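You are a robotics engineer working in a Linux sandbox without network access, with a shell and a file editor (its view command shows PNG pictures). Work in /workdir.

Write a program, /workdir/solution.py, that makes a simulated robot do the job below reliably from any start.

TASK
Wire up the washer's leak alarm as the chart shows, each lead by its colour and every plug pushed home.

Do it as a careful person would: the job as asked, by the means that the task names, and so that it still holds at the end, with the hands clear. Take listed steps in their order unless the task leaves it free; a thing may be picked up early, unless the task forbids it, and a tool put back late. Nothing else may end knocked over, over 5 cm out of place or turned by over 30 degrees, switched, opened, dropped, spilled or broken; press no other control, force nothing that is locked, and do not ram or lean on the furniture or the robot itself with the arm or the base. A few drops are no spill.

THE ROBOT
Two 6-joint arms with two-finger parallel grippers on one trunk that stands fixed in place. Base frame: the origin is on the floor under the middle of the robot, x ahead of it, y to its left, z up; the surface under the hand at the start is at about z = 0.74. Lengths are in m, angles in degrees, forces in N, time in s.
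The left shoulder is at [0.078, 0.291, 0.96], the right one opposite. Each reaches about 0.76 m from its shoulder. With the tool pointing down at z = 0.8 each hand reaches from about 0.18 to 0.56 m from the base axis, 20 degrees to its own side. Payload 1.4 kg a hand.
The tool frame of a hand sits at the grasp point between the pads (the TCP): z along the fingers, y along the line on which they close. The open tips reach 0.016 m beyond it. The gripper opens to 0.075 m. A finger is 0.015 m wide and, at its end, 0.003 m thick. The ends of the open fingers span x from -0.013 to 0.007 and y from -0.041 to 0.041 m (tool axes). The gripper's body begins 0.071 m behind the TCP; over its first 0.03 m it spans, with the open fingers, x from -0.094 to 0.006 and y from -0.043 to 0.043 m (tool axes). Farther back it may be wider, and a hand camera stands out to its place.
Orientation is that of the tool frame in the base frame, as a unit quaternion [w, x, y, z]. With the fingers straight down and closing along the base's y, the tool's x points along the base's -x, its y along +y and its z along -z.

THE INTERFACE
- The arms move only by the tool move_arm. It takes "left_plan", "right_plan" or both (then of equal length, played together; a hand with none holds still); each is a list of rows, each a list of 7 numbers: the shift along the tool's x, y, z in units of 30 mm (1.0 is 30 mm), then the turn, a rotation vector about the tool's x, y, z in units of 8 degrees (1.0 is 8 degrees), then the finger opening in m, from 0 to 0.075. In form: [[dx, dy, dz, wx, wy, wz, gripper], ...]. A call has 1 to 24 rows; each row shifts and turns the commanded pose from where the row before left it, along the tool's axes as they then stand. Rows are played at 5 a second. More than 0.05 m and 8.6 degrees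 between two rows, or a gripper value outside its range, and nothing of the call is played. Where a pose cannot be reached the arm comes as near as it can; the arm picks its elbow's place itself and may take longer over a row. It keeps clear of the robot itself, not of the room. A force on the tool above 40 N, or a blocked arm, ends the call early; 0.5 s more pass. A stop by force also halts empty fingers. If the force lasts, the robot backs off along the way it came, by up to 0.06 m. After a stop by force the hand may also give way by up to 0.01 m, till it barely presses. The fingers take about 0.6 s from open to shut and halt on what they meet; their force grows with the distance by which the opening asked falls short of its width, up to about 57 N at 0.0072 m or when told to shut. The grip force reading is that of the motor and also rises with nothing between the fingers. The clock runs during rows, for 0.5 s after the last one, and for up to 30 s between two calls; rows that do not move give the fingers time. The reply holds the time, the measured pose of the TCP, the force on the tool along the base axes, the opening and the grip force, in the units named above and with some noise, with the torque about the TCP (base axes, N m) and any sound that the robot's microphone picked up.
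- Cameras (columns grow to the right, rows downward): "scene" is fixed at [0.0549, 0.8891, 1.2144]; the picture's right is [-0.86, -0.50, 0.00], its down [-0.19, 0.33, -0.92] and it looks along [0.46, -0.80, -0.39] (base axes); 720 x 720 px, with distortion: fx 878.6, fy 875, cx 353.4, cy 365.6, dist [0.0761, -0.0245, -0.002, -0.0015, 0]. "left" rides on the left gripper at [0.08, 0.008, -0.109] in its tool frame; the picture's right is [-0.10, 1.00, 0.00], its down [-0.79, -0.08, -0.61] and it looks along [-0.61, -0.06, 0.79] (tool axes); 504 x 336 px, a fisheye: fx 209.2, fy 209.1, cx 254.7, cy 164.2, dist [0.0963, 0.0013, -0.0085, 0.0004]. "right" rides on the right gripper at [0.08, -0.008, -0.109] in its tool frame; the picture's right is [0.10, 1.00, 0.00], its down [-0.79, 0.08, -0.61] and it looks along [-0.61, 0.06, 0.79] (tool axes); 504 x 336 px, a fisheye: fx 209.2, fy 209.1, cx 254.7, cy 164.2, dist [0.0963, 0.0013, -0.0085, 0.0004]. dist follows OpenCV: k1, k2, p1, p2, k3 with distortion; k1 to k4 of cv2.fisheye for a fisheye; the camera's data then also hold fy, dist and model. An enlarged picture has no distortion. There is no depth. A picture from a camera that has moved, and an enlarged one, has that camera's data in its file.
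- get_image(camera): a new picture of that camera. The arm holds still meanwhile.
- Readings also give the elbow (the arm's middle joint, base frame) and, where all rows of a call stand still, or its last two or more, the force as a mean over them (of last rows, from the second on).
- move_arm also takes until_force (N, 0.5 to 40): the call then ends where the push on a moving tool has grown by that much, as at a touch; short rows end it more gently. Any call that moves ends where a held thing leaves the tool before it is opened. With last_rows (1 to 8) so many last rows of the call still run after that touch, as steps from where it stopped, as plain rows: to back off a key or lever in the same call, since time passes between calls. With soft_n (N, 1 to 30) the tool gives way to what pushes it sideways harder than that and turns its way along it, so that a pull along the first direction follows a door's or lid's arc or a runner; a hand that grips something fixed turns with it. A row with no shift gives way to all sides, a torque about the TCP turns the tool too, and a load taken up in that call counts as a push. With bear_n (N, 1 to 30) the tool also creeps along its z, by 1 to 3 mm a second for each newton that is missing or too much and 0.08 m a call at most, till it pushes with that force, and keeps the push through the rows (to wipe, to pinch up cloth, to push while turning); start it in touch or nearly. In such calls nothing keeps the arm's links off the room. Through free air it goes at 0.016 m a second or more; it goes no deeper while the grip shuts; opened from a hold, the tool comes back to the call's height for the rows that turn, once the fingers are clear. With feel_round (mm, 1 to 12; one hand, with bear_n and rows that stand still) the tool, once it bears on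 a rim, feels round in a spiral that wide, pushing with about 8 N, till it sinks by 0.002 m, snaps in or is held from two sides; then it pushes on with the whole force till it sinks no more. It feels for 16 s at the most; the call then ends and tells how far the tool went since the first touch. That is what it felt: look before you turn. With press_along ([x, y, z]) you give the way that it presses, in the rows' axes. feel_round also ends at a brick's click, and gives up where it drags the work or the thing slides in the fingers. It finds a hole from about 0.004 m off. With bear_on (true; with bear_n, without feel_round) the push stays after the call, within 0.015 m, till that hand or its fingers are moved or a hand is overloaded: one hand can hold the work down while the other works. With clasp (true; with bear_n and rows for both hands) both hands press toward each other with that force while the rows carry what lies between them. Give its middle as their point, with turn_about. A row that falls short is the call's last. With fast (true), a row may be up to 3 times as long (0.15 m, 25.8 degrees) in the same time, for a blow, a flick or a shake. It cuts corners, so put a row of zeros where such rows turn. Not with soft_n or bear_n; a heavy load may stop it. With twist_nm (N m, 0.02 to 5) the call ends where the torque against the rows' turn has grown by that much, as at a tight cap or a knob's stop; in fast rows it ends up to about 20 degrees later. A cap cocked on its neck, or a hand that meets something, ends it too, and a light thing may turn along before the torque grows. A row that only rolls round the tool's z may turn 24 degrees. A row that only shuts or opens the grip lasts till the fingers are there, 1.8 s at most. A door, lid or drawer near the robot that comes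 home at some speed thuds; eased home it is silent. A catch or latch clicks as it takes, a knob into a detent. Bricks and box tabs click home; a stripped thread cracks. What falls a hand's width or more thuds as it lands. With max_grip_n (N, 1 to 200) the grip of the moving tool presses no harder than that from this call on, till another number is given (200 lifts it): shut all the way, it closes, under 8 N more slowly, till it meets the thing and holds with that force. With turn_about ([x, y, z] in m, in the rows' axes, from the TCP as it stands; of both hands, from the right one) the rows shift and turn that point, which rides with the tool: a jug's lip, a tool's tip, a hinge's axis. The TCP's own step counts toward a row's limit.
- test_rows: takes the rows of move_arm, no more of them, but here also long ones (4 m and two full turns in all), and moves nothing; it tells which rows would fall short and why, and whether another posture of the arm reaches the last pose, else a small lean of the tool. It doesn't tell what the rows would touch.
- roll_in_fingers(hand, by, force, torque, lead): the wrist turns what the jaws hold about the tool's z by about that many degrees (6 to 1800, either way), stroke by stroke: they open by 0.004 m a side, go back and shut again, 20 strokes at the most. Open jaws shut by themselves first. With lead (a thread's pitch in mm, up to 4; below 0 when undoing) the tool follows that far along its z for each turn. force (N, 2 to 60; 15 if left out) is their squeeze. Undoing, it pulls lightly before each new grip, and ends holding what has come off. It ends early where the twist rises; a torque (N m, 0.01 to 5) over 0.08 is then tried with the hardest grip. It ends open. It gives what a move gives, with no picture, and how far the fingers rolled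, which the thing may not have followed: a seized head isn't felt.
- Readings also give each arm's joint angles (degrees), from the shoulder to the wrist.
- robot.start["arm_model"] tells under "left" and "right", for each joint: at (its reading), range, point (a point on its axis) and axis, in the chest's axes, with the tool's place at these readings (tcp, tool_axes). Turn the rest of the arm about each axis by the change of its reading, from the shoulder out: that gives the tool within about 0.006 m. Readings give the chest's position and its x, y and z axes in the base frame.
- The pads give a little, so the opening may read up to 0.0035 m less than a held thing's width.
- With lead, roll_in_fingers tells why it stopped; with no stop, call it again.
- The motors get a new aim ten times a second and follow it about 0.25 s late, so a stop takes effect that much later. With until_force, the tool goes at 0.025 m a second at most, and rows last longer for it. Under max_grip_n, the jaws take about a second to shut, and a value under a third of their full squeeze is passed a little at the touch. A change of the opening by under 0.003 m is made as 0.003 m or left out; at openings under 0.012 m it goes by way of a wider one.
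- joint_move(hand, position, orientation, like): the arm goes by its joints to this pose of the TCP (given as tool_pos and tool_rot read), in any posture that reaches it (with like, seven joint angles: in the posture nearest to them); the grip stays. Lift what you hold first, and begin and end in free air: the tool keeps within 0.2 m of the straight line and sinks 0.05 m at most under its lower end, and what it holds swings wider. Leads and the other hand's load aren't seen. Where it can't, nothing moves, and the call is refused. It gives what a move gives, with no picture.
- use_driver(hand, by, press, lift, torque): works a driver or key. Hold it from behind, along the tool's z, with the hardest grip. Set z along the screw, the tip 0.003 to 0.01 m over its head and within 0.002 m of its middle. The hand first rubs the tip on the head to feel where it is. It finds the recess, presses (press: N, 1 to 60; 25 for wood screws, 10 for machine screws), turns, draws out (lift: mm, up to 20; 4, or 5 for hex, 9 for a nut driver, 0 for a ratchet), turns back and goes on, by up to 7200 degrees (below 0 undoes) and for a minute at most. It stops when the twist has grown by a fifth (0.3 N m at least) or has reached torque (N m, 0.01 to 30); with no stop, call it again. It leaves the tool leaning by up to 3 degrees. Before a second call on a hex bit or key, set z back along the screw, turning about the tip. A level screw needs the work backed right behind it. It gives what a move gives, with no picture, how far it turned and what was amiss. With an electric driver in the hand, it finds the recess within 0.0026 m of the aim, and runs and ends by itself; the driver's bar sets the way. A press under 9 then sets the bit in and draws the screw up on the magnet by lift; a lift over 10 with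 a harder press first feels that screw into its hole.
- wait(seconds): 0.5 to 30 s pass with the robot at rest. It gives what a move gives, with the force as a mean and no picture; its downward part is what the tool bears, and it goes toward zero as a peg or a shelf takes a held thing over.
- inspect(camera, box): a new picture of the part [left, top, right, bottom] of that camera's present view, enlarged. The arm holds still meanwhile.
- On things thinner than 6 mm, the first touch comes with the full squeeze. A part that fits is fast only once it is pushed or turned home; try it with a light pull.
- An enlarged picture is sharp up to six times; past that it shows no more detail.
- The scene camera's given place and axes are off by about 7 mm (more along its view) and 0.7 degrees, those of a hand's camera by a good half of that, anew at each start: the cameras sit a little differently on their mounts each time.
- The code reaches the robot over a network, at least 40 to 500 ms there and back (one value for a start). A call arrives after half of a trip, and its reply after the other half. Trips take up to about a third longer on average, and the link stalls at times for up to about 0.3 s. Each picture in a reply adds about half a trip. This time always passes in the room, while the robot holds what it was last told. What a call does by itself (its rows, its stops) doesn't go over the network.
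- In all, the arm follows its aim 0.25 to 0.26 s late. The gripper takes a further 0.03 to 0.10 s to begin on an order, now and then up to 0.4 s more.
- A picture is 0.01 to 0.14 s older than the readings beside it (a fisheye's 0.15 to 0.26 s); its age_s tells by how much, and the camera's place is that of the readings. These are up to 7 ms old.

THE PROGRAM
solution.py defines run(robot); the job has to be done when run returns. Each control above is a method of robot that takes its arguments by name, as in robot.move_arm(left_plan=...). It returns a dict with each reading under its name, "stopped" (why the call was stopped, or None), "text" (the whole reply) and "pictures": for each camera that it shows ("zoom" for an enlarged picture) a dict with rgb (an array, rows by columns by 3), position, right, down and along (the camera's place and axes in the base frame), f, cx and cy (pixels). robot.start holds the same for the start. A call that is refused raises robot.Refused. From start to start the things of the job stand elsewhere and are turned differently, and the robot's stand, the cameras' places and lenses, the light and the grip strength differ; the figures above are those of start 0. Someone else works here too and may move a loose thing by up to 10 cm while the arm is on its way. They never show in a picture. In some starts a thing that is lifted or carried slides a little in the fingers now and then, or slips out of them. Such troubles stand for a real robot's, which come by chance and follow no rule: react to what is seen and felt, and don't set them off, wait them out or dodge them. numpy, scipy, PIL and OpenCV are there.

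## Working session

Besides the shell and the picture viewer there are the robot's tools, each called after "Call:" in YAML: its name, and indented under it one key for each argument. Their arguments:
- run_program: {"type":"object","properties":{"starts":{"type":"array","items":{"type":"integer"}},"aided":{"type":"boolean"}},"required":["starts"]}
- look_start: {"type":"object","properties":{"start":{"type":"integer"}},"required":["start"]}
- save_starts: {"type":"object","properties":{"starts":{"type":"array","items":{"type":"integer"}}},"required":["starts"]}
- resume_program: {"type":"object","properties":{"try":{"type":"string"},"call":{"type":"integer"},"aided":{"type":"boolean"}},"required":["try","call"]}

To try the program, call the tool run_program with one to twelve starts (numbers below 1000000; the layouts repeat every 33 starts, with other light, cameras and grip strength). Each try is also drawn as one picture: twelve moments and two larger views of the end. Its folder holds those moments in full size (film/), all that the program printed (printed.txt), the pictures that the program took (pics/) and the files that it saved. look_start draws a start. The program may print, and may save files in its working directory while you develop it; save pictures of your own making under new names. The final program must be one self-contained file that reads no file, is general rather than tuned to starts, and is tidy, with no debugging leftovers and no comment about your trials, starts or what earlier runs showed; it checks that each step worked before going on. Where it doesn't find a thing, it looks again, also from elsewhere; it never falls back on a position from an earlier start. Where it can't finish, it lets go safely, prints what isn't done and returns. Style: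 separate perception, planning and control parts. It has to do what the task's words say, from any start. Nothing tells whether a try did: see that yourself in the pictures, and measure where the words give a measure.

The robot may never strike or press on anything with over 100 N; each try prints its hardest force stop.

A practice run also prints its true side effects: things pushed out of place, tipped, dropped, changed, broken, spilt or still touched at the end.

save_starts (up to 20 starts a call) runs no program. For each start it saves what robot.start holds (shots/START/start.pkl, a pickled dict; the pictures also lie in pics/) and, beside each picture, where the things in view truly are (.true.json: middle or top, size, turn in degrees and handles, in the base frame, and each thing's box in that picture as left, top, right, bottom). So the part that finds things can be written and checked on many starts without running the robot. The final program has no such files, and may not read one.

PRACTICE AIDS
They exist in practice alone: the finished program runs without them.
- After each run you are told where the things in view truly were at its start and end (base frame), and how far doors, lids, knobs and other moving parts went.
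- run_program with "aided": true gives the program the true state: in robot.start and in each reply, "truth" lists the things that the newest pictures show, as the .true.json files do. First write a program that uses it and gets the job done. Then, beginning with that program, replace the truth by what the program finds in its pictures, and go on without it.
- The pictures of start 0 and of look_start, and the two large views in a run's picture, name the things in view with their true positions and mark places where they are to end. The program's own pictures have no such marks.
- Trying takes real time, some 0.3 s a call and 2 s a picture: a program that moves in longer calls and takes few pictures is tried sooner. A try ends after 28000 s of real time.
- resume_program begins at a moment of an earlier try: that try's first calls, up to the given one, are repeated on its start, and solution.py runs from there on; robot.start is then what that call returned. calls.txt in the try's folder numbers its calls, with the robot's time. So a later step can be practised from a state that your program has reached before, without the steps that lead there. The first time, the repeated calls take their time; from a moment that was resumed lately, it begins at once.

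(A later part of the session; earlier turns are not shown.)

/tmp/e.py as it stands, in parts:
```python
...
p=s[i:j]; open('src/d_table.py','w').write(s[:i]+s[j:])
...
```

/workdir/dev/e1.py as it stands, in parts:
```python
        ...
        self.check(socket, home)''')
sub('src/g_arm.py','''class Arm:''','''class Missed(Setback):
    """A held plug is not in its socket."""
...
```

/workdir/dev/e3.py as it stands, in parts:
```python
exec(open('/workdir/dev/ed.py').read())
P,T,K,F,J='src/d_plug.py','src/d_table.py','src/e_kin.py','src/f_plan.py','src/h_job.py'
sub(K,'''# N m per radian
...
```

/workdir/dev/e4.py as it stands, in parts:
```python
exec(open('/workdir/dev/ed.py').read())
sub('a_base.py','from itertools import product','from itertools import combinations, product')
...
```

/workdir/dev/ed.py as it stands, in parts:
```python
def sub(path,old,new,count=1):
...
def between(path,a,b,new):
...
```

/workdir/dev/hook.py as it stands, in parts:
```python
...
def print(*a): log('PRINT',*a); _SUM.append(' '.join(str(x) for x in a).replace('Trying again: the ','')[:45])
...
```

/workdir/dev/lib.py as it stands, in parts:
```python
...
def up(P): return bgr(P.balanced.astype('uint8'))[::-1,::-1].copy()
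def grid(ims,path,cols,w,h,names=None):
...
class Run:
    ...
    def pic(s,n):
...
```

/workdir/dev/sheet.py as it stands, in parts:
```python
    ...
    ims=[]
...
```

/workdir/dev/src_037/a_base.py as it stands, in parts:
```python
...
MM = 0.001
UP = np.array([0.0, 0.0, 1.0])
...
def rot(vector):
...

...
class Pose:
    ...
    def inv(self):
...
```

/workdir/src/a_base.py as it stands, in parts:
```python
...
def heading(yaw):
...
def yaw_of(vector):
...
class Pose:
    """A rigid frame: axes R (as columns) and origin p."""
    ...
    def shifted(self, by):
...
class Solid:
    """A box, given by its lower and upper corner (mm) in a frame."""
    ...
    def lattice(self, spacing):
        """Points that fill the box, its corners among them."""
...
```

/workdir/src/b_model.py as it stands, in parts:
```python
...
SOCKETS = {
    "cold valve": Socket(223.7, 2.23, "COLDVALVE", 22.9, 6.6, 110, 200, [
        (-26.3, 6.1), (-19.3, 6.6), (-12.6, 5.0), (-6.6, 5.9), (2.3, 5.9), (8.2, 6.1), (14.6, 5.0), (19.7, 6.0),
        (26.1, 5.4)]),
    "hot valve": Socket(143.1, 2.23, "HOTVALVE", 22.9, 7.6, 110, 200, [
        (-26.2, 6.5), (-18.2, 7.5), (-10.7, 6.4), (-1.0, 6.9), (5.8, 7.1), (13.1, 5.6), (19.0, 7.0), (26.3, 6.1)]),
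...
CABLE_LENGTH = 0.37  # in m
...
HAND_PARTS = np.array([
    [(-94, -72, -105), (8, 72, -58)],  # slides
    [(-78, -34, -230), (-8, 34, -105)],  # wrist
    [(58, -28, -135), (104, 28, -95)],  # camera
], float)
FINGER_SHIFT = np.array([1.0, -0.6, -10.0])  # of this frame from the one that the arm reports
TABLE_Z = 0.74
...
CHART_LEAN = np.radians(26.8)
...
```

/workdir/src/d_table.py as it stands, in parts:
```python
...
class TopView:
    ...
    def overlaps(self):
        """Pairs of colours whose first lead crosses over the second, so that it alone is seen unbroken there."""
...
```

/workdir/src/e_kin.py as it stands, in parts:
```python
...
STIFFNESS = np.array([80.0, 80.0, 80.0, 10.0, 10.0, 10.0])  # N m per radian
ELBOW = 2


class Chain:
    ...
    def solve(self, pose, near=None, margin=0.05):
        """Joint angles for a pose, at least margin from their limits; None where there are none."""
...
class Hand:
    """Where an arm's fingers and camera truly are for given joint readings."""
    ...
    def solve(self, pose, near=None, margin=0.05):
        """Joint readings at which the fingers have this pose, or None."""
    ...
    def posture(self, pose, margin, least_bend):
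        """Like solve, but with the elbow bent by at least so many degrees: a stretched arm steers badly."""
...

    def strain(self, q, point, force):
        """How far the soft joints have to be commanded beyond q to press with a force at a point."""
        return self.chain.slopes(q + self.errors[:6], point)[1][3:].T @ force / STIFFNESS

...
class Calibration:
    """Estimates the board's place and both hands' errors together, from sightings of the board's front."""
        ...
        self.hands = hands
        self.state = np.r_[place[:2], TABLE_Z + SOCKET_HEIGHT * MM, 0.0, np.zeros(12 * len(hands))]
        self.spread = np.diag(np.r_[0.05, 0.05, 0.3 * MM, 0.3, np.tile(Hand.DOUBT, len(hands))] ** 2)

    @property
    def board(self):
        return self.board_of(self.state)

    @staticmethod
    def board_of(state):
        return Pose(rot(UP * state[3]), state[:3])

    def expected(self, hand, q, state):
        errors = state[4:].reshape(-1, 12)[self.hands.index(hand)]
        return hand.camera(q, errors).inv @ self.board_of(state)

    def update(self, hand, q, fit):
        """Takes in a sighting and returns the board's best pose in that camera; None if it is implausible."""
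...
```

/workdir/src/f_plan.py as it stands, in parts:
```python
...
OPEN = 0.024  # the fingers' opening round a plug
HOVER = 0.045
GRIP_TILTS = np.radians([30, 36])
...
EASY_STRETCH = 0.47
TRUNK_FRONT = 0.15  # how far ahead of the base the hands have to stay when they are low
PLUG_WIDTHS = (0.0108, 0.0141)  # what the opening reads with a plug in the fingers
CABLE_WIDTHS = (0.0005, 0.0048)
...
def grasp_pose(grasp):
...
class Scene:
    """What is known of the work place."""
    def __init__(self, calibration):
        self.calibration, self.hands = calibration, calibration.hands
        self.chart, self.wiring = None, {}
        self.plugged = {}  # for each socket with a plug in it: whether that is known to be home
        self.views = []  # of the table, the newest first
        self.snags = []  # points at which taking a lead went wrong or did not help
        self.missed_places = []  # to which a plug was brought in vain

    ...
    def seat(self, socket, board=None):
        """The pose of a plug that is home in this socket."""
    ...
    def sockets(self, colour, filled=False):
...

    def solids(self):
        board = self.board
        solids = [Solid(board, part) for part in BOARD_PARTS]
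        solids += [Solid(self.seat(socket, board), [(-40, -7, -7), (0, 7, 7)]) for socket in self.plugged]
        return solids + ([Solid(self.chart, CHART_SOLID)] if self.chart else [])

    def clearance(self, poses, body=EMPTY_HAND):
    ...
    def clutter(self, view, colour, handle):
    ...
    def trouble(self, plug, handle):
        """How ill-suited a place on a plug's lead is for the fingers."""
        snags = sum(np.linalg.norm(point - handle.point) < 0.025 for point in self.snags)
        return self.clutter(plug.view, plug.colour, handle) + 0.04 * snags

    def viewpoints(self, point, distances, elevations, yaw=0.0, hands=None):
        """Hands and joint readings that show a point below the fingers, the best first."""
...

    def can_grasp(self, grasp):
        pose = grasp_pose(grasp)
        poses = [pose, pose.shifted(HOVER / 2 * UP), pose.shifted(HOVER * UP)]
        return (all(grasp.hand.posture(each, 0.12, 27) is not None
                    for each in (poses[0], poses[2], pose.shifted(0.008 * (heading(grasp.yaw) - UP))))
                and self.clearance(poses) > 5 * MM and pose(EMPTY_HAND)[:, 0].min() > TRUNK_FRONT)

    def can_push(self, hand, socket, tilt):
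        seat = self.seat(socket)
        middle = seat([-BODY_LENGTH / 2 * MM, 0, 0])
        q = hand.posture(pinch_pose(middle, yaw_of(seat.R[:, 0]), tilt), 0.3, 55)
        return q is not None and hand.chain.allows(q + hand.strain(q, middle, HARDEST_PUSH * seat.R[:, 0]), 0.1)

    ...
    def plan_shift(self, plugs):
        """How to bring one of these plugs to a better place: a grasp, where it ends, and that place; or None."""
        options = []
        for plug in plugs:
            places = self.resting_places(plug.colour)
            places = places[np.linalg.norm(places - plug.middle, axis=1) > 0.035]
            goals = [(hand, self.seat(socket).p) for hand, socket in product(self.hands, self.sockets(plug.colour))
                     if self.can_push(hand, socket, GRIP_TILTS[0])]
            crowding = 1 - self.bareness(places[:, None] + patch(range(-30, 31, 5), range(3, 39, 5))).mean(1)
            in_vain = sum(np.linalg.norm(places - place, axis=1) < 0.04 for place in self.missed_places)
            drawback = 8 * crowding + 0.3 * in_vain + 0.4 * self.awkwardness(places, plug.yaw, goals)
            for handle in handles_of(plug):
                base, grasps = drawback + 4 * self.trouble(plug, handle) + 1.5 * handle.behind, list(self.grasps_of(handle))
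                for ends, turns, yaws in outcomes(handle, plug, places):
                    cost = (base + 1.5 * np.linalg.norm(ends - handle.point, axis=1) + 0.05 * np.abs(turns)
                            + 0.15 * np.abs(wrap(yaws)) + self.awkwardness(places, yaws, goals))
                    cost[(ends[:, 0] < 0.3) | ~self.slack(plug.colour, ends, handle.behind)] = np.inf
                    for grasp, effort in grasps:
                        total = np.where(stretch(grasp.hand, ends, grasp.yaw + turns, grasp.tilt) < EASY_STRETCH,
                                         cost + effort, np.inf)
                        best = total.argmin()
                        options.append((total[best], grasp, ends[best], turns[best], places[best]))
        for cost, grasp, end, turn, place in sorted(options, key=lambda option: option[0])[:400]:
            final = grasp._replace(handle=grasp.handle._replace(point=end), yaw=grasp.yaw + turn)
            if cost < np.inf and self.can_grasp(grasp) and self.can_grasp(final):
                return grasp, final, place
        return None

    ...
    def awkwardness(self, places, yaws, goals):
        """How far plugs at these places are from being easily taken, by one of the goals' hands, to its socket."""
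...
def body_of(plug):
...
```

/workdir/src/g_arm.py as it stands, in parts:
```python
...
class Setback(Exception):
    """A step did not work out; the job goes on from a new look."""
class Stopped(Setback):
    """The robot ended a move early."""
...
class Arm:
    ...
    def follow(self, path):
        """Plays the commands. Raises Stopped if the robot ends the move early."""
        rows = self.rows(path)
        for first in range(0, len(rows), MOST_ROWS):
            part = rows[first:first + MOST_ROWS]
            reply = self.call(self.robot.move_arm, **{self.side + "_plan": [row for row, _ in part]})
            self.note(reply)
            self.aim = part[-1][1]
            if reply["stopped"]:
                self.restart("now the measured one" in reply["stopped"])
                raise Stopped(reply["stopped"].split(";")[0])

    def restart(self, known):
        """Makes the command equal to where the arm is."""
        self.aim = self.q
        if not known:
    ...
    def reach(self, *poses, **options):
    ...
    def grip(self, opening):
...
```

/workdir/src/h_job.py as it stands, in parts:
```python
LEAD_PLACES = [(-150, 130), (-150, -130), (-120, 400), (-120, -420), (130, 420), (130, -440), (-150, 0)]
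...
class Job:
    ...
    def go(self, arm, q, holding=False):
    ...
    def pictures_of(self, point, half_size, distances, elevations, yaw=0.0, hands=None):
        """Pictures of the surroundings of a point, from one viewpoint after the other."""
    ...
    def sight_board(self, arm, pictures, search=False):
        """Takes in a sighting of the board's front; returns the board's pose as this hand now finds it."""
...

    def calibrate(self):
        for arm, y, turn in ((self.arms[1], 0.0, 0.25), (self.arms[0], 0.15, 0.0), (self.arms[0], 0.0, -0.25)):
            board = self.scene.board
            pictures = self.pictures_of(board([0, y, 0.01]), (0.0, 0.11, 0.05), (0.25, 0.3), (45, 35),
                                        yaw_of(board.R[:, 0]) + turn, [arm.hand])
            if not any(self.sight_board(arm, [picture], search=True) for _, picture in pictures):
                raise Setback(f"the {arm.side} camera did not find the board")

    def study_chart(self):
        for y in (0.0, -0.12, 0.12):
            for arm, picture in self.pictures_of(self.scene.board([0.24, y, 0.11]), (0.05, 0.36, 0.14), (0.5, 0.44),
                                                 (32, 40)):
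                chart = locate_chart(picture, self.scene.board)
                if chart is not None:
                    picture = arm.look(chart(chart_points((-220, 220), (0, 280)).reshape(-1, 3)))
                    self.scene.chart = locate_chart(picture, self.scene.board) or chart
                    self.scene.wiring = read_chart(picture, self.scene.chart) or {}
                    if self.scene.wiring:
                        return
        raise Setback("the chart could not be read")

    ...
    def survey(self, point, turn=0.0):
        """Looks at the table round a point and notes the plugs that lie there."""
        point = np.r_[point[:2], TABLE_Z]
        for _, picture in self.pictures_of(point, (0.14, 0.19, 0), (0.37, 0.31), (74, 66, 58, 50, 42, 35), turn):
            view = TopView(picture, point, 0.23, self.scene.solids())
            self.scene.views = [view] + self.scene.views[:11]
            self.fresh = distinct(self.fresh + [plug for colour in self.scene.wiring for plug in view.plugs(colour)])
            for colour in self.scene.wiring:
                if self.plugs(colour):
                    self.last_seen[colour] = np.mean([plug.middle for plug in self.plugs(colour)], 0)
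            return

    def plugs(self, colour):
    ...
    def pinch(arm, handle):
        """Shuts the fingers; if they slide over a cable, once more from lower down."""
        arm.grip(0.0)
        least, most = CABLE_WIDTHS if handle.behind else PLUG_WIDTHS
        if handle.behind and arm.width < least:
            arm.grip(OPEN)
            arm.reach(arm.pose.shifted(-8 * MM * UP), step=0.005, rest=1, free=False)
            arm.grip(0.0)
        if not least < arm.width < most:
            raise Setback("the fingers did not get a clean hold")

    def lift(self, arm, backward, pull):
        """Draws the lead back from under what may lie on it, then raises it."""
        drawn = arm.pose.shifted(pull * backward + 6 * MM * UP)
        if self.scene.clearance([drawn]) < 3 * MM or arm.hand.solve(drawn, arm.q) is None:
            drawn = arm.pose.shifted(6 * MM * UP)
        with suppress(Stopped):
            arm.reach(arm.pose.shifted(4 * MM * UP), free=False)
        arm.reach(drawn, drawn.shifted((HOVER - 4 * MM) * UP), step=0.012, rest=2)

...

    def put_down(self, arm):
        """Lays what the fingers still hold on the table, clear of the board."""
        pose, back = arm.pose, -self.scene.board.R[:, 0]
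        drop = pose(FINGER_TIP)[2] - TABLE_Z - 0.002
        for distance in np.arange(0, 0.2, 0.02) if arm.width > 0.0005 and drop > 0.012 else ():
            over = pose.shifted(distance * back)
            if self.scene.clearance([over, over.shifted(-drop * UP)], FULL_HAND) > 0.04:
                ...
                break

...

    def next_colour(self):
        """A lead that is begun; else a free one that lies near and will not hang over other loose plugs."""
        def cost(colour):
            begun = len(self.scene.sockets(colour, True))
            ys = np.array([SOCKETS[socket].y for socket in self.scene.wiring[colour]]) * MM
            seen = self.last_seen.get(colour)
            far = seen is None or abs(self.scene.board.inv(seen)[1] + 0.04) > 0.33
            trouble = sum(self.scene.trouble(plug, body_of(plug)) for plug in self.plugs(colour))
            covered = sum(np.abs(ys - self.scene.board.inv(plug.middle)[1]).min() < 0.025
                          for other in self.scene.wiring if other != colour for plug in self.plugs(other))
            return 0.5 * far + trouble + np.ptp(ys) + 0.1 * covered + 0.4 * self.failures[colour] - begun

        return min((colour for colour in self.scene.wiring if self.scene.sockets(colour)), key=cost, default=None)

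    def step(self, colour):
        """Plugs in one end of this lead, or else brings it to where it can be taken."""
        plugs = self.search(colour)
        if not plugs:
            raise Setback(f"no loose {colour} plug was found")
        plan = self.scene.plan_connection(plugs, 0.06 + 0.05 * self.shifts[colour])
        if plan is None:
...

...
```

View /workdir/view/a.png

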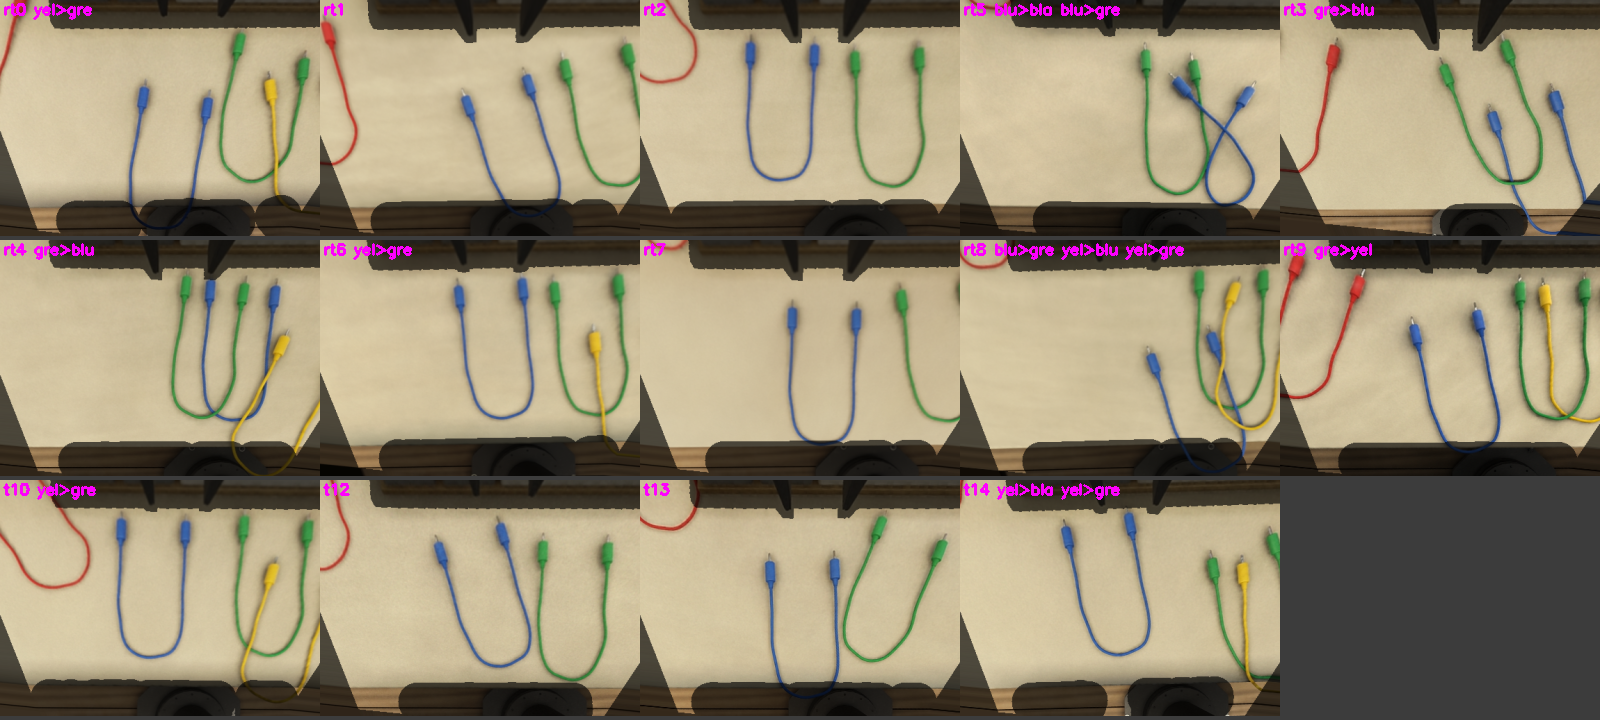

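```bash
cd /workdir && for r in 039_start10 039_start4 039_start12 039_start13 039_start14; do echo == $r; awk '/shift =====/{p=1} /connect =====|survey/{p=0} p' runs/$r/log.txt | grep -E "shift|touch|grip w|PRINT|settle" | cut -c1-150 | sed -E 's/ +/ /g'; done | grep -v settle | head -90
```

```text
== 039_start10
[591 p223] shift ===== red left [0.344 0.221] yaw 34 tilt 15 behind 0.050 TO [0.33 0.186] yaw 4 plug [0.38 0.18]
[597 p225] touch -2:2.1/5.0 -6:1.5/10.0 fwd 2.7
[598 p225] grip w 0.0 z 23.0 F [0.0, -0.1, 11.5]
[602 p225] grip w 0.0 z 23.3 F [-2.0, -0.3, 7.1]
[602 p225] PRINT Trying again: the fingers did not get a clean hold
[615 p230] shift ===== red left [0.363 0.223] yaw 22 tilt 15 behind 0.040 TO [0.336 0.247] yaw 52 plug [0.36 0.28]
[621 p232] touch -2:2.8/5.7 -6:2.0/8.4 fwd 1.1
[622 p232] grip w 0.0 z 23.0 F [-2.3, 0.0, 10.0]
[626 p232] grip w 0.0 z 22.6 F [-3.6, 0.2, 9.9]
[626 p232] PRINT Trying again: the fingers did not get a clean hold
[639 p237] shift ===== red left [0.362 0.219] yaw 21 tilt 15 behind 0.040 TO [0.337 0.247] yaw 51 plug [0.36 0.28]
[645 p239] touch -2:1.0/5.1 -6:0.4/8.1 fwd 2.3
[646 p239] grip w 3.6 z 21.1 F [-0.9, 1.2, 8.2]
[655 p240] shift ===== red left [0.435 0.274] yaw -6 tilt 37 behind 0.060 TO [0.325 0.202] yaw -66 plug [0.38 0.18]
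[662 p242] touch -2:-1.2/0.9 -6:-2.7/7.3 fwd 0.2
[663 p242] grip w 2.0 z 16.2 F [-2.5, -0.2, 4.4]
== 039_start4
[332 p130] shift ===== green left [0.445 0.158] yaw 48 tilt 15 behind 0.060 TO [ 0.39 -0.084] yaw -12 plug [ 0.45 -0.1 ]
[340 p132] touch -2:2.5/1.6 -6:-0.1/3.7 -10:-0.6/4.7 fwd 1.7
[341 p132] grip w 1.9 z 19.8 F [-3.0, 1.1, 7.1]
[345 p132] PRINT Trying again: the left arm did not get where it was sent
[351 p133] shift ===== green right [0.429 0.035] yaw -15 tilt 15 behind 0.040 TO [ 0.412 -0.143] yaw -15 plug [ 0.45 -0.16]
[358 p135] touch -2:-1.3/2.6 -6:-1.5/5.0 fwd 2.6
[359 p135] grip w 2.7 z 19.5 F [1.4, 0.8, 3.9]
[362 p135] PRINT Trying again: stopped in row 9 (right hand): the force on the tool passed its limit at 40 N (the readings are from after the stop)
[420 p147] shift ===== red left [0.602 0.553] yaw 26 tilt 37 behind 0.190 TO [0.333 0.459] yaw 2 plug [0.52 0.46]
[428 p150] touch -2:-2.4/1.9 -6:-2.6/5.6 fwd -0.2
[429 p150] grip w 0.0 z 16.7 F [0.3, 0.2, 1.6]
[433 p150] grip w 0.0 z 18.2 F [-0.2, -0.4, 1.4]
[433 p150] PRINT Trying again: the fingers did not get a clean hold
[569 p202] shift ===== green right [ 0.43 -0.095] yaw 86 tilt 15 behind 0.060 TO [ 0.4 -0.127] yaw 56 plug [ 0.41 -0.18]
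[575 p204] touch -2:-1.0/-0.3 -6:-2.6/2.4 fwd 0.1
[576 p204] grip w 1.6 z 18.6 F [-0.4, -0.5, 1.7]
[611 p211] shift ===== red left [0.587 0.459] yaw -30 tilt 37 behind 0.120 TO [0.39 0.503] yaw -18 plug [0.5 0.47]
[617 p213] touch -2:-0.9/0.2 -6:-2.0/1.0 fwd -1.9
[618 p213] grip w 1.6 z 16.4 F [-1.8, -0.5, 5.3]
[773 p268] shift ===== green right [ 0.41 -0.132] yaw 88 tilt 15 behind 0.040 TO [ 0.341 -0.114] yaw 88 plug [ 0.37 -0.14]
[780 p270] touch -2:-2.3/0.7 -6:-2.6/2.2 fwd 1.0
[781 p270] grip w 4.6 z 19.0 F [-1.0, 0.2, 1.2]
[790 p271] shift ===== green left [ 0.349 -0.143] yaw -80 tilt 37 behind 0.000 TO [ 0.41 -0.176] yaw -50 plug [ 0.41 -0.18]
[797 p273] touch -2:0.8/6.2 -6:0.4/7.1 fwd -0.9
[798 p273] grip w 12.4 z 22.1 F [-1.3, 2.0, 3.8]
[837 p282] shift ===== green right [ 0.449 -0.157] yaw -20 tilt 15 behind 0.000 TO [ 0.329 -0.156] yaw -20 plug [ 0.33 -0.16]
[848 p285] touch -2:-1.1/2.2 -6:-1.6/4.7 fwd -0.2
[849 p285] grip w 12.7 z 18.3 F [-1.3, -1.3, 4.0]
[891 p295] shift ===== green right [ 0.462 -0.16 ] yaw -16 tilt 15 behind 0.000 TO [ 0.329 -0.116] yaw -16 plug [ 0.33 -0.12]
[902 p298] touch -2:-0.7/1.1 -6:-1.4/4.3 fwd 0.7
[903 p298] grip w 12.7 z 18.6 F [0.6, 0.1, 3.6]
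[1141 p381] shift ===== green right [ 0.456 -0.181] yaw -24 tilt 15 behind 0.000 TO [ 0.389 -0.176] yaw 6 plug [ 0.39 -0.18]
[1152 p384] touch -2:2.1/1.6 -6:-1.3/4.0 -10:-1.5/4.9 fwd 1.3
[1153 p384] grip w 12.7 z 18.7 F [0.2, -0.8, 6.0]
[1394 p467] shift ===== green left [ 0.426 -0.132] yaw -84 tilt 37 behind 0.060 TO [ 0.349 -0.026] yaw -84 plug [ 0.39 -0.06]
[1401 p469] touch -2:3.3/3.8 -6:3.0/6.1 fwd 0.1
[1402 p469] grip w 0.8 z 21.6 F [-0.9, 2.2, 3.7]
== 039_start12
[340 p130] shift ===== red left [0.429 0.351] yaw 27 tilt 30 behind 0.060 TO [0.345 0.284] yaw -3 plug [0.41 0.28]
[348 p133] touch -2:4.3/4.2 fwd 5.1
[349 p133] grip w 0.0 z 20.1 F [0.4, 0.5, 0.7]
[353 p133] grip w 2.1 z 17.6 F [-2.3, 0.2, 7.6]
[471 p175] shift ===== black left [ 0.29 -0.092] yaw -104 tilt 15 behind 0.000 TO [ 0.406 -0.078] yaw -14 plug [ 0.41 -0.08]
[478 p177] touch -2:0.6/4.8 -6:0.3/5.4 fwd 1.0
[479 p177] grip w 12.6 z 23.0 F [-1.1, 1.3, 6.5]
== 039_start13
[282 p97] shift ===== red left [0.392 0.257] yaw 27 tilt 15 behind 0.060 TO [0.377 0.28 ] yaw 57 plug [0.41 0.33]
[289 p99] touch -2:-0.3/1.8 -6:-2.4/5.6 -10:-2.4/7.8 fwd 0.6
[290 p99] grip w 1.8 z 18.5 F [-1.7, 0.4, 9.1]
[350 p120] shift ===== black right [ 0.464 -0.342] yaw -6 tilt 15 behind 0.130 TO [ 0.3 -0.209] yaw -29 plug [ 0.41 -0.27]
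[356 p122] touch -2:-0.3/3.9 -6:-0.3/6.7 fwd 1.1
[357 p122] grip w 2.1 z 20.7 F [0.2, 0.6, 5.3]
[463 p162] shift ===== yellow right [ 0.343 -0.205] yaw 26 tilt 15 behind 0.040 TO [ 0.374 -0.11 ] yaw -4 plug [ 0.41 -0.11]
[469 p164] touch -2:0.8/7.3 -6:0.6/10.4 fwd -0.0
[470 p164] grip w 1.8 z 21.3 F [-1.2, -0.1, 10.9]
[548 p196] shift ===== yellow right [ 0.29 -0.08] yaw 62 tilt 15 behind 0.060 TO [0.314 0.029] yaw 2 plug [0.37 0.03]
[554 p198] touch -2:2.2/8.8 -6:2.0/10.8 fwd 0.5
[555 p198] grip w 1.8 z 22.9 F [-2.2, 0.0, 12.6]
== 039_start14
[383 p145] shift ===== red left [0.414 0.378] yaw 36 tilt 37 behind 0.060 TO [0.34 0.24] yaw 36 plug [0.39 0.28]
[390 p147] touch -2:-2.4/1.7 -6:-3.6/6.2 -10:-3.9/11.7 fwd 1.1
[391 p147] grip w 1.8 z 14.2 F [-5.9, -1.2, 11.8]
```

```bash
cd /workdir && python dev/act.py 039_10:591,615,639,655 039_12:340,471 039_13:282,350,463,548 039_14:383 && cp view/a.png view/b.png && python - <<'EOF'
exec(open('/workdir/dev/lib.py').read())
ims=[];names=[]
for r,ns in (('039_start10',(224,225,231,232,239)),('039_start4',(148,149,150,212,213))):
    R=Run(r)
    for n in ns: ims.append(up(R.pic(n))); names.append(f'{r[4:]} {n}')
grid(ims,'view/a.png',5,320,300,names)
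EOF
```

```text
(no output)
```

View /workdir/view/b.png

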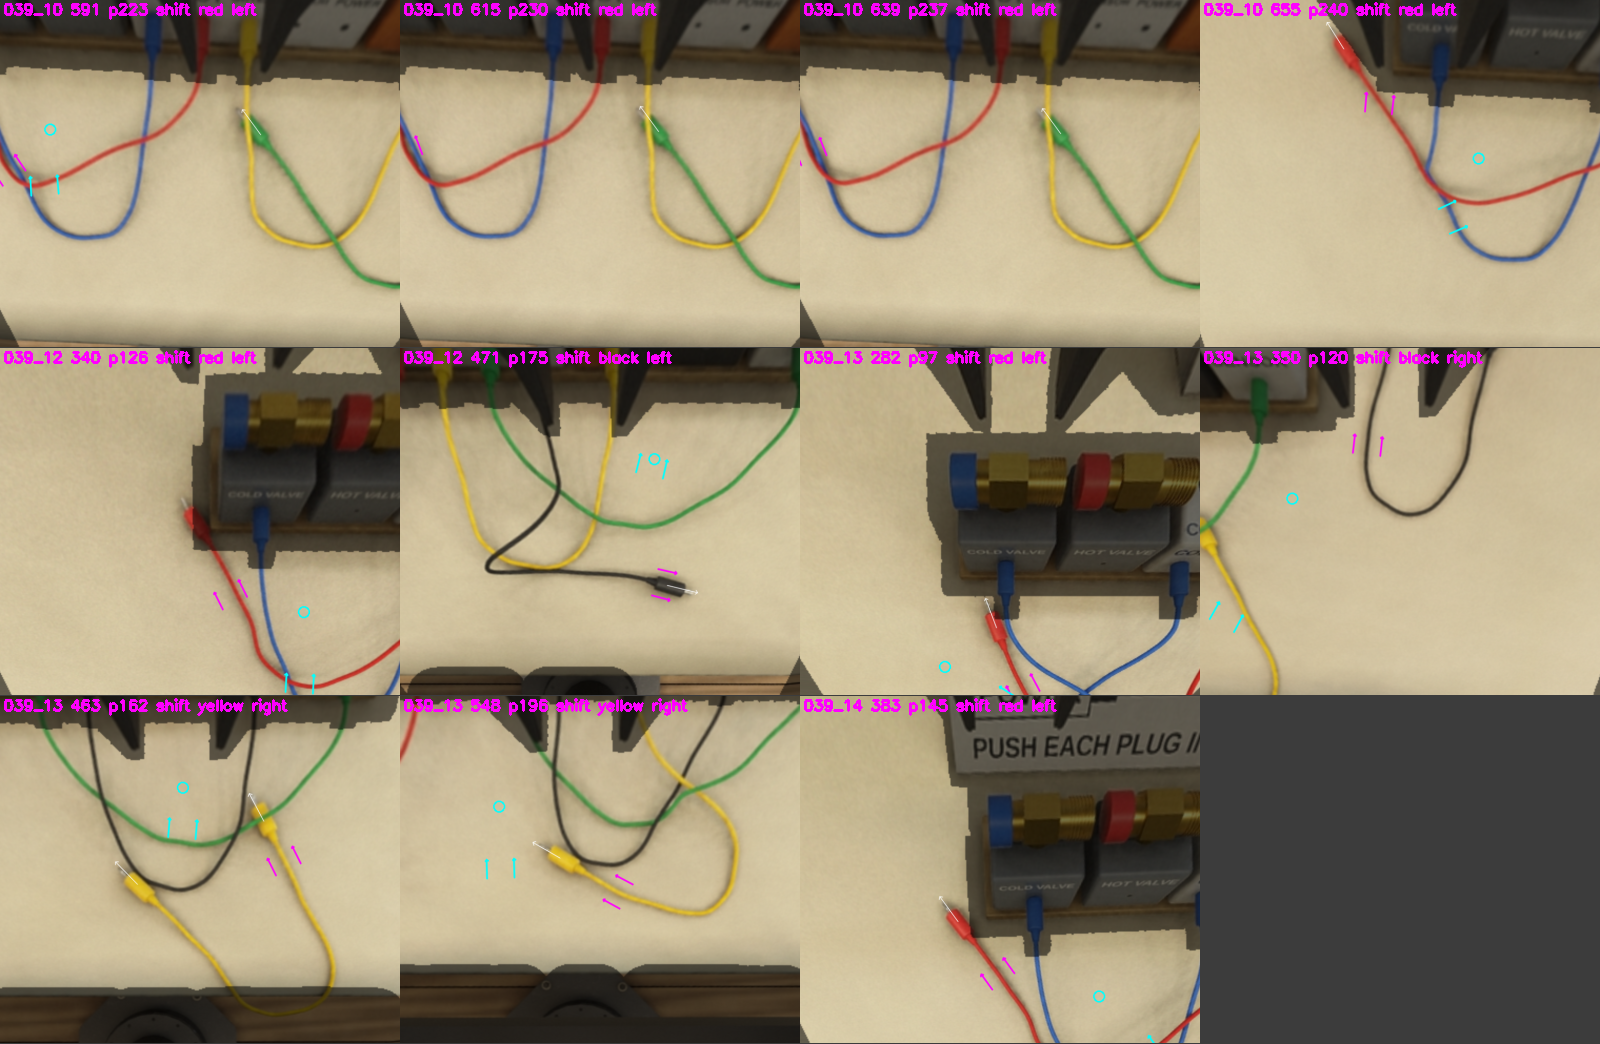

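View /workdir/view/a.png

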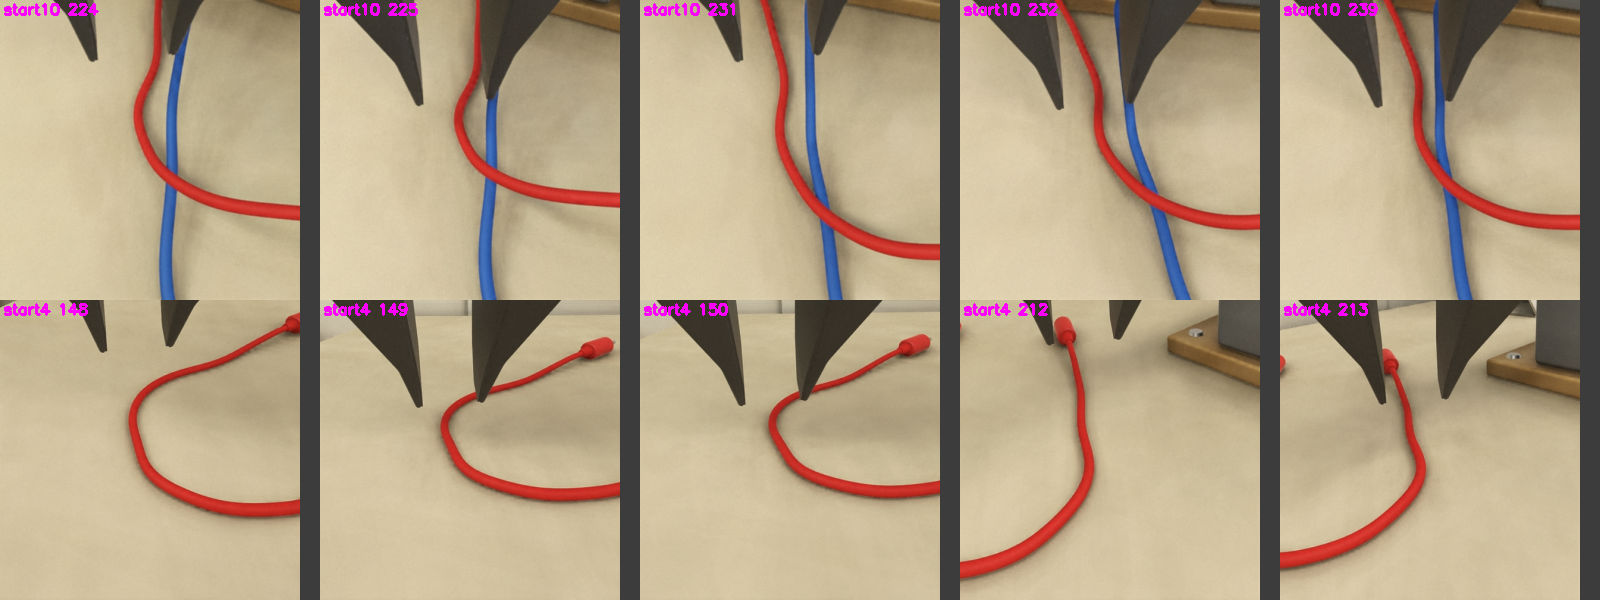

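```bash
cd /workdir && cat > dev/e5.py <<'EOF'
exec(open('/workdir/dev/ed.py').read())
# short rows
sub('g_arm.py','''                raise Stopped(reply["stopped"].split(";")[0])
''','''                raise Stopped(reply["stopped"].split(";")[0])
            if "out of reach" in reply["text"]:
                self.restart(False)
                raise Stopped(f"the {self.side} arm fell short")
''')
# trunk
sub('f_plan.py','''TRUNK_FRONT = 0.15  # how far ahead of the base the hands have to stay when they are low
''','')
sub('e_kin.py','''ELBOW = 2
''','''ELBOW = 2
TRUNK_FRONT = 0.162  # how far ahead of the base a hand camera has to stay when it is low
''')
sub('e_kin.py','''    def strain(self''','''    def trunk_gap(self, q):
        """How far the camera of a hand near the table is from where the robot would refuse to go."""
        corners = Solid(self.chain.pose(q) @ Pose(p=FINGER_SHIFT * MM), HAND_PARTS[-1]).lattice(1.0)
        return (corners[:, 0] + 0.3 * (corners[:, 2] - 0.8)).min() - TRUNK_FRONT

    def strain(self''')
between('f_plan.py','    def can_grasp(','    def can_push(','''    def can_grasp(self, grasp):
        pose = grasp_pose(grasp)
        for each in (pose.shifted(HOVER * UP), pose.shifted(0.008 * (heading(grasp.yaw) - UP)), pose):
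            q = grasp.hand.posture(each, 0.12, 27)
            if q is None:
                return False
        way = [pose.shifted(share * HOVER * UP) for share in (0, 0.5, 1)]
        return grasp.hand.trunk_gap(q) > 7 * MM and self.clearance(way) > 5 * MM

''')
between('h_job.py','    def lift(','    def put_down(','''    def has_room(self, arm, pose):
        q = arm.hand.solve(pose, arm.q, 0.03)
        return q is not None and arm.hand.trunk_gap(q) > 4 * MM

    def lift(self, arm, backward, pull):
        """Draws the lead back from under what may lie on it, then raises it."""
        drawn = arm.pose.shifted(pull * backward + 6 * MM * UP)
        if self.scene.clearance([drawn]) < 3 * MM or not self.has_room(arm, drawn):
            drawn = arm.pose.shifted(6 * MM * UP)
        with suppress(Stopped):
            arm.reach(arm.pose.shifted(4 * MM * UP), free=False)
        arm.reach(drawn, drawn.shifted((HOVER - 4 * MM) * UP), step=0.012, rest=2)

    def let_go(self, arm):
        arm.grip(OPEN)
        for away in (HOVER * UP - 0.01 * heading(yaw_of(arm.pose.R[:, 1]) - np.pi / 2), HOVER * UP, [-0.03, 0, 0.03]):
            if self.has_room(arm, arm.pose.shifted(away)):
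                arm.reach(arm.pose.shifted(away), step=0.015, free=False)
                return

''')
sub('h_job.py','    def has_room(self, arm, pose):','    @staticmethod\n    def has_room(arm, pose):')
sub('h_job.py','''    @staticmethod
    def pinch(arm, handle):''','''    def pinch(self, arm, handle):''')
sub('h_job.py','''            arm.grip(OPEN)
            arm.reach(arm.pose.shifted(-8 * MM * UP), step=0.005, rest=1, free=False)
''','''            lower = arm.pose.shifted(-5 * MM * UP)
            arm.grip(OPEN)
            arm.reach(lower, lower.shifted(-5 * MM * UP), step=0.005, rest=1, free=False)
''')
between('h_job.py','    def calibrate(','    def study_chart(','''    def calibrate(self):
        """Has both cameras see the board, from as far across as each comfortably gets."""
        left, right = self.arms
        for arm, places in ((right, (0.0, -0.08, -0.16, -0.22)), (left, (0.15, 0.1, 0.05)), (left, (0.0, 0.05, 0.1))):
            points = [self.scene.board([0, y, 0.01]) for y in places]
            pictures = (picture for point in points for _, picture in self.pictures_of(
                point, (0.0, 0.11, 0.05), (0.25, 0.3), (45, 35), yaw_of(point - arm.chain.shoulder) / 2, [arm.hand]))
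            if not any(self.sight_board(arm, [picture], search=True) for picture in pictures):
                raise Setback(f"the {arm.side} camera did not find the board")

''')
# order
sub('f_plan.py','''        self.snags = []''','''        self.overlaps = set()  # pairs of colours whose first lead was seen on top of the second
        self.snags = []''')
sub('h_job.py','''            self.scene.views = [view] + self.scene.views[:11]
''','''            self.scene.views = [view] + self.scene.views[:11]
            self.scene.overlaps |= view.overlaps()
''')
sub('f_plan.py','''    def solids(self):''','''    def span(self, colour):
        """Where along the board a lead's two sockets are."""
        return np.sort([SOCKETS[socket].y for socket in self.wiring[colour]]) * MM

    def pens(self, other, colour, points):
        """Whether the other lead, once plugged in, fences in these points, and this one is too short to hook round it."""
        (low, high), (x, y, _) = self.span(other), self.board.inv(points).T
        apart = abs((low + high) / 2 - self.span(colour).mean()) > 0.78 * CABLE_LENGTH
        return apart & (y > low - 0.01) & (y < high + 0.01) & (x > -0.15)

    def penned(self, colour, points):
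        return sum(self.pens(other, colour, points) for other in self.wiring if not self.sockets(other))

    def solids(self):''')
sub('f_plan.py','''        return self.clutter(plug.view, plug.colour, handle) + 0.04 * snags
''','''        return self.clutter(plug.view, plug.colour, handle) + 0.04 * snags + 0.15 * self.penned(plug.colour, handle.point)
''')
sub('f_plan.py','''            drawback = 8 * crowding + 0.3 * in_vain + 0.4 * self.awkwardness(places, plug.yaw, goals)
''','''            drawback = (8 * crowding + 0.3 * in_vain + self.penned(plug.colour, places)
                        + 0.4 * self.awkwardness(places, plug.yaw, goals))
''')
between('h_job.py','    def next_colour(','    def step(','''    def next_colour(self):
        """A lead that is begun; else one that lies near and on top, and will not hang over other loose plugs."""
        scene = self.scene

        def cost(colour):
            seen, span = self.last_seen.get(colour), scene.span(colour)
            far = seen is None or abs(scene.board.inv(seen)[1] + 0.04) > 0.33
            total = 0.5 * far + np.ptp(span) + 0.4 * self.failures[colour] - 2 * len(scene.sockets(colour, True))
            total += sum(scene.trouble(plug, body_of(plug)) for plug in self.plugs(colour))
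            for other in scene.wiring:
                if other != colour and scene.sockets(other):
                    total += 0.5 * ((other, colour) in scene.overlaps)
                    for plug in self.plugs(other):
                        covered = np.abs(span - scene.board.inv(plug.middle)[1]).min() < 0.025
                        total += 0.1 * covered + 0.2 * scene.pens(colour, other, plug.middle)
            return total

        return min((colour for colour in scene.wiring if scene.sockets(colour)), key=cost, default=None)

''')
EOF
(cd src && python ../dev/e5.py) && dev/build.sh dev/hook.py; cat dev/t28.py; ls shots | head -50 | tr '\n' ' '
```

```text
2267 solution.py
import sys; sys.argv[0]='x'
exec(open('/workdir/dev/replay.py').read())
for run in ('038_start4','038_start7','038_start8','038_start0'):
  k=0
  for c,t,J,colour in situations(run):
    if t.startswith('conn') or k>5: continue
    k+=1; t0=time.time(); sh=J.scene.plan_shift(J.plugs(colour))
    print(run[-1],c,colour,t[12:80],'|',sh and f'{g_(sh[0])} hy{np.degrees(wrap(sh[0].handle.yaw)):.0f} elbow {np.degrees(sh[0].hand.solve(grasp_pose(sh[0]))[2]):.0f} > {g_(sh[1])} {sh[2][:2].round(2)}',f'{time.time()-t0:.1f}s')
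S=J.scene
for p in [S.board([x*MM,y*MM,0]) for x,y in LEAD_PLACES]+[np.array([.74,.5,0]),np.array([.74,-.4,0]),np.array([.8,.5,0])]:
    p[2]=TABLE_Z; print(p[:2].round(2),[next((h.side[0]+str(int(np.degrees(q[2]))) for h,q in S.viewpoints(p,(.37,.31),(e,))),'-') for e in (74,66,58,50,42,35)])
0 1 10 11 12 13 14 15 16 17 18 19 2 20 21 22 23 24 25 26 27 28 29 3 30 31 32 4 5 6 7 8 9 
```

```bash
cd /workdir && cat > dev/t30.py <<'EOF'
exec(open('/workdir/dev/lib.py').read())
import json
rng=np.random.default_rng(int(sys.argv[1]))
for s in range(33):
    st=pickle.load(open(f'shots/{s}/start.pkl','rb'))
    T=[t for f in glob.glob(f'shots/{s}/pics/*.true.json') for t in (lambda j:j['things'] if isinstance(j,dict) else j)(json.load(open(f)))]
    if s==0: print({t['name'] for t in T})
    c=next(t for t in T if t['name'].startswith('siren'))['centre']
    hands=[Hand(st,x) for x in('left','right')]
    for h in hands: h.errors=rng.normal(size=12)*Hand.DOUBT
    S=Scene(Calibration(hands,np.array([c[0]-.031,c[1]+.1435,0]))); B=S.board
    S.chart=B@Pose(rot([0,CHART_LEAN,0]),[.17,0,-.038])
    o=[]
    for h,places in ((hands[1],(0,-.08,-.16,-.22)),(hands[0],(.15,.1,.05)),(hands[0],(0,.05,.1))):
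        o.append(''.join(str(len(list(S.viewpoints(B([0,y,.01]),(.25,.3),(45,35),yaw_of(B([0,y,.01])-h.chain.shoulder)/2,[h])))) for y in places))
    o.append('chart '+''.join(str(len(list(S.viewpoints(B([.24,y,.11]),(.5,.44),(32,40))))) for y in (0,-.12,.12)))
    o.append('siren '+str(len(list(S.viewpoints(S.seat('siren').p,(.27,.33),(35,45))))))
    o.append('check '+''.join(str(sum(next(S.viewpoints(S.seat(k)([-.01,0,.005]),(.24,),(60,54,48,42),t),None) is not None for t in (0,.4,-.4,.2,-.2))) for k in SOCKETS))
    o.append('push '+' '.join(''.join(h.side[0] if S.can_push(h,k,GRIP_TILTS[0]) else h.side[0].upper() if S.can_push(h,k,GRIP_TILTS[1]) else '' for h in hands) or '!!' for k in SOCKETS))
    o.append('look '+''.join('+' if next(S.viewpoints(np.r_[B([x*MM,y*MM,0])[:2],TABLE_Z],(.37,.31),(74,66,58,50,42,35)),None) else '-' for x,y in LEAD_PLACES))
    print(s,B.p[:2].round(3),*o)
EOF
python dev/t30.py 0
```

```text
{'yellow lead', 'green lead', 'red plug', 'black lead', 'yellow plug', 'blue lead', 'red lead', 'blue plug', 'black plug', 'green plug'}Traceback (most recent call last):
  File "/workdir/dev/t30.py", line 8, in <module>
    c=next(t for t in T if t['name'].startswith('siren'))['centre']
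      ~~~~^^^^^^^^^^^^^^^^^^^^^^^^^^^^^^^^^^^^^^^^^^^^^^^
StopIteration
```

```bash
cd /workdir && python - <<'EOF'
s=open('dev/t30.py').read()
a=s.index("for s in range(33):"); b=s.index("    hands=")
s=s[:a]+"""for s,(bx,by) in enumerate(list(product((.485,.535),(.006,.056,.106,.156)))*3):
    st=pickle.load(open(f'shots/{s}/start.pkl','rb')); c=(bx+.031,by-.1435)
"""+s[b:]
open('dev/t30.py','w').write(s)
EOF
python dev/t30.py 0
```

```text
0 [0.485 0.006] 4444 444 444 chart 022 siren 5 check 5555555555 push l l lr lr lr lr lr r r r look +++++++
1 [0.485 0.056] 4444 444 444 chart 022 siren 8 check 5555555555 push l l l lr lr lr lr lr r r look +++++++
2 [0.485 0.106] 4444 444 444 chart 202 siren 8 check 5555555555 push l l l l lR lr lr lr Lr r look +++++++
3 [0.485 0.156] 3444 444 444 chart 202 siren 8 check 5555555555 push l l l l l lR lr lr lr r look +++++++
4 [0.535 0.006] 4444 444 444 chart 001 siren 4 check 5555555555 push l l l lR lr lr Lr r r r look +++++++
5 [0.535 0.056] 4444 444 444 chart 002 siren 6 check 5555555555 push l l l l lR lr lr r r r look +++++++
6 [0.535 0.106] 2444 444 444 chart 102 siren 8 check 5555555555 push l l l l l lR lr lr r r look +++++++
7 [0.535 0.156] 2444 444 444 chart 102 siren 8 check 5555555555 push l l l l l l l lr r r look +++++++
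8 [0.485 0.006] 4444 444 444 chart 022 siren 6 check 5555555555 push l l lr lr lr lr lr r r r look +++++++
9 [0.485 0.056] 4444 444 444 chart 002 siren 8 check 5555555555 push l l l l lr lr lr lr r r look +++++++
10 [0.485 0.106] 4444 444 444 chart 202 siren 8 check 5555555555 push l l l l lR lr lr lr Lr r look +++++++
11 [0.485 0.156] 2444 444 444 chart 202 siren 8 check 5555555555 push l l l l l l lr lr lr r look +++++++
12 [0.535 0.006] 4444 444 444 chart 002 siren 5 check 5555555555 push l l l lR lr lr Lr r r r look +++++++
13 [0.535 0.056] 4444 444 444 chart 002 siren 6 check 5555555555 push l l l l lR lr lr r r r look +++++++
14 [0.535 0.106] 3444 444 444 chart 002 siren 8 check 5555555555 push l l l l l lR lr lr r r look +++++++
15 [0.535 0.156] 2444 444 444 chart 102 siren 8 check 5555555555 push l l l l l l lR lr r r look +++++++
16 [0.485 0.006] 4444 444 444 chart 022 siren 4 check 5555555555 push l l lr lr lr lr lr r r r look +++++++
17 [0.485 0.056] 4444 444 444 chart 012 siren 7 check 5555555555 push l l l lR lr lr lr lr r r look +++++++
18 [0.485 0.106] 4444 444 444 chart 202 siren 8 check 5555555555 push l l l l lR lr lr lr r r look +++++++
19 [0.485 0.156] 3444 444 444 chart 202 siren 8 check 5555555555 push l l l l l lR lr lr lr r look +++++++
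20 [0.535 0.006] 4444 444 444 chart 001 siren 4 check 5555555555 push l l l lR lr lr Lr r r r look +++++++
21 [0.535 0.056] 4444 444 444 chart 002 siren 6 check 5555555555 push l l l l lR lr lr r r r look +++++++
22 [0.535 0.106] 2444 444 444 chart 002 siren 8 check 5555555555 push l l l l l lR lr Lr r r look +++++++
23 [0.535 0.156] 2444 444 444 chart 202 siren 8 check 5555555555 push l l l l l l l lr Lr r look +++++++
```

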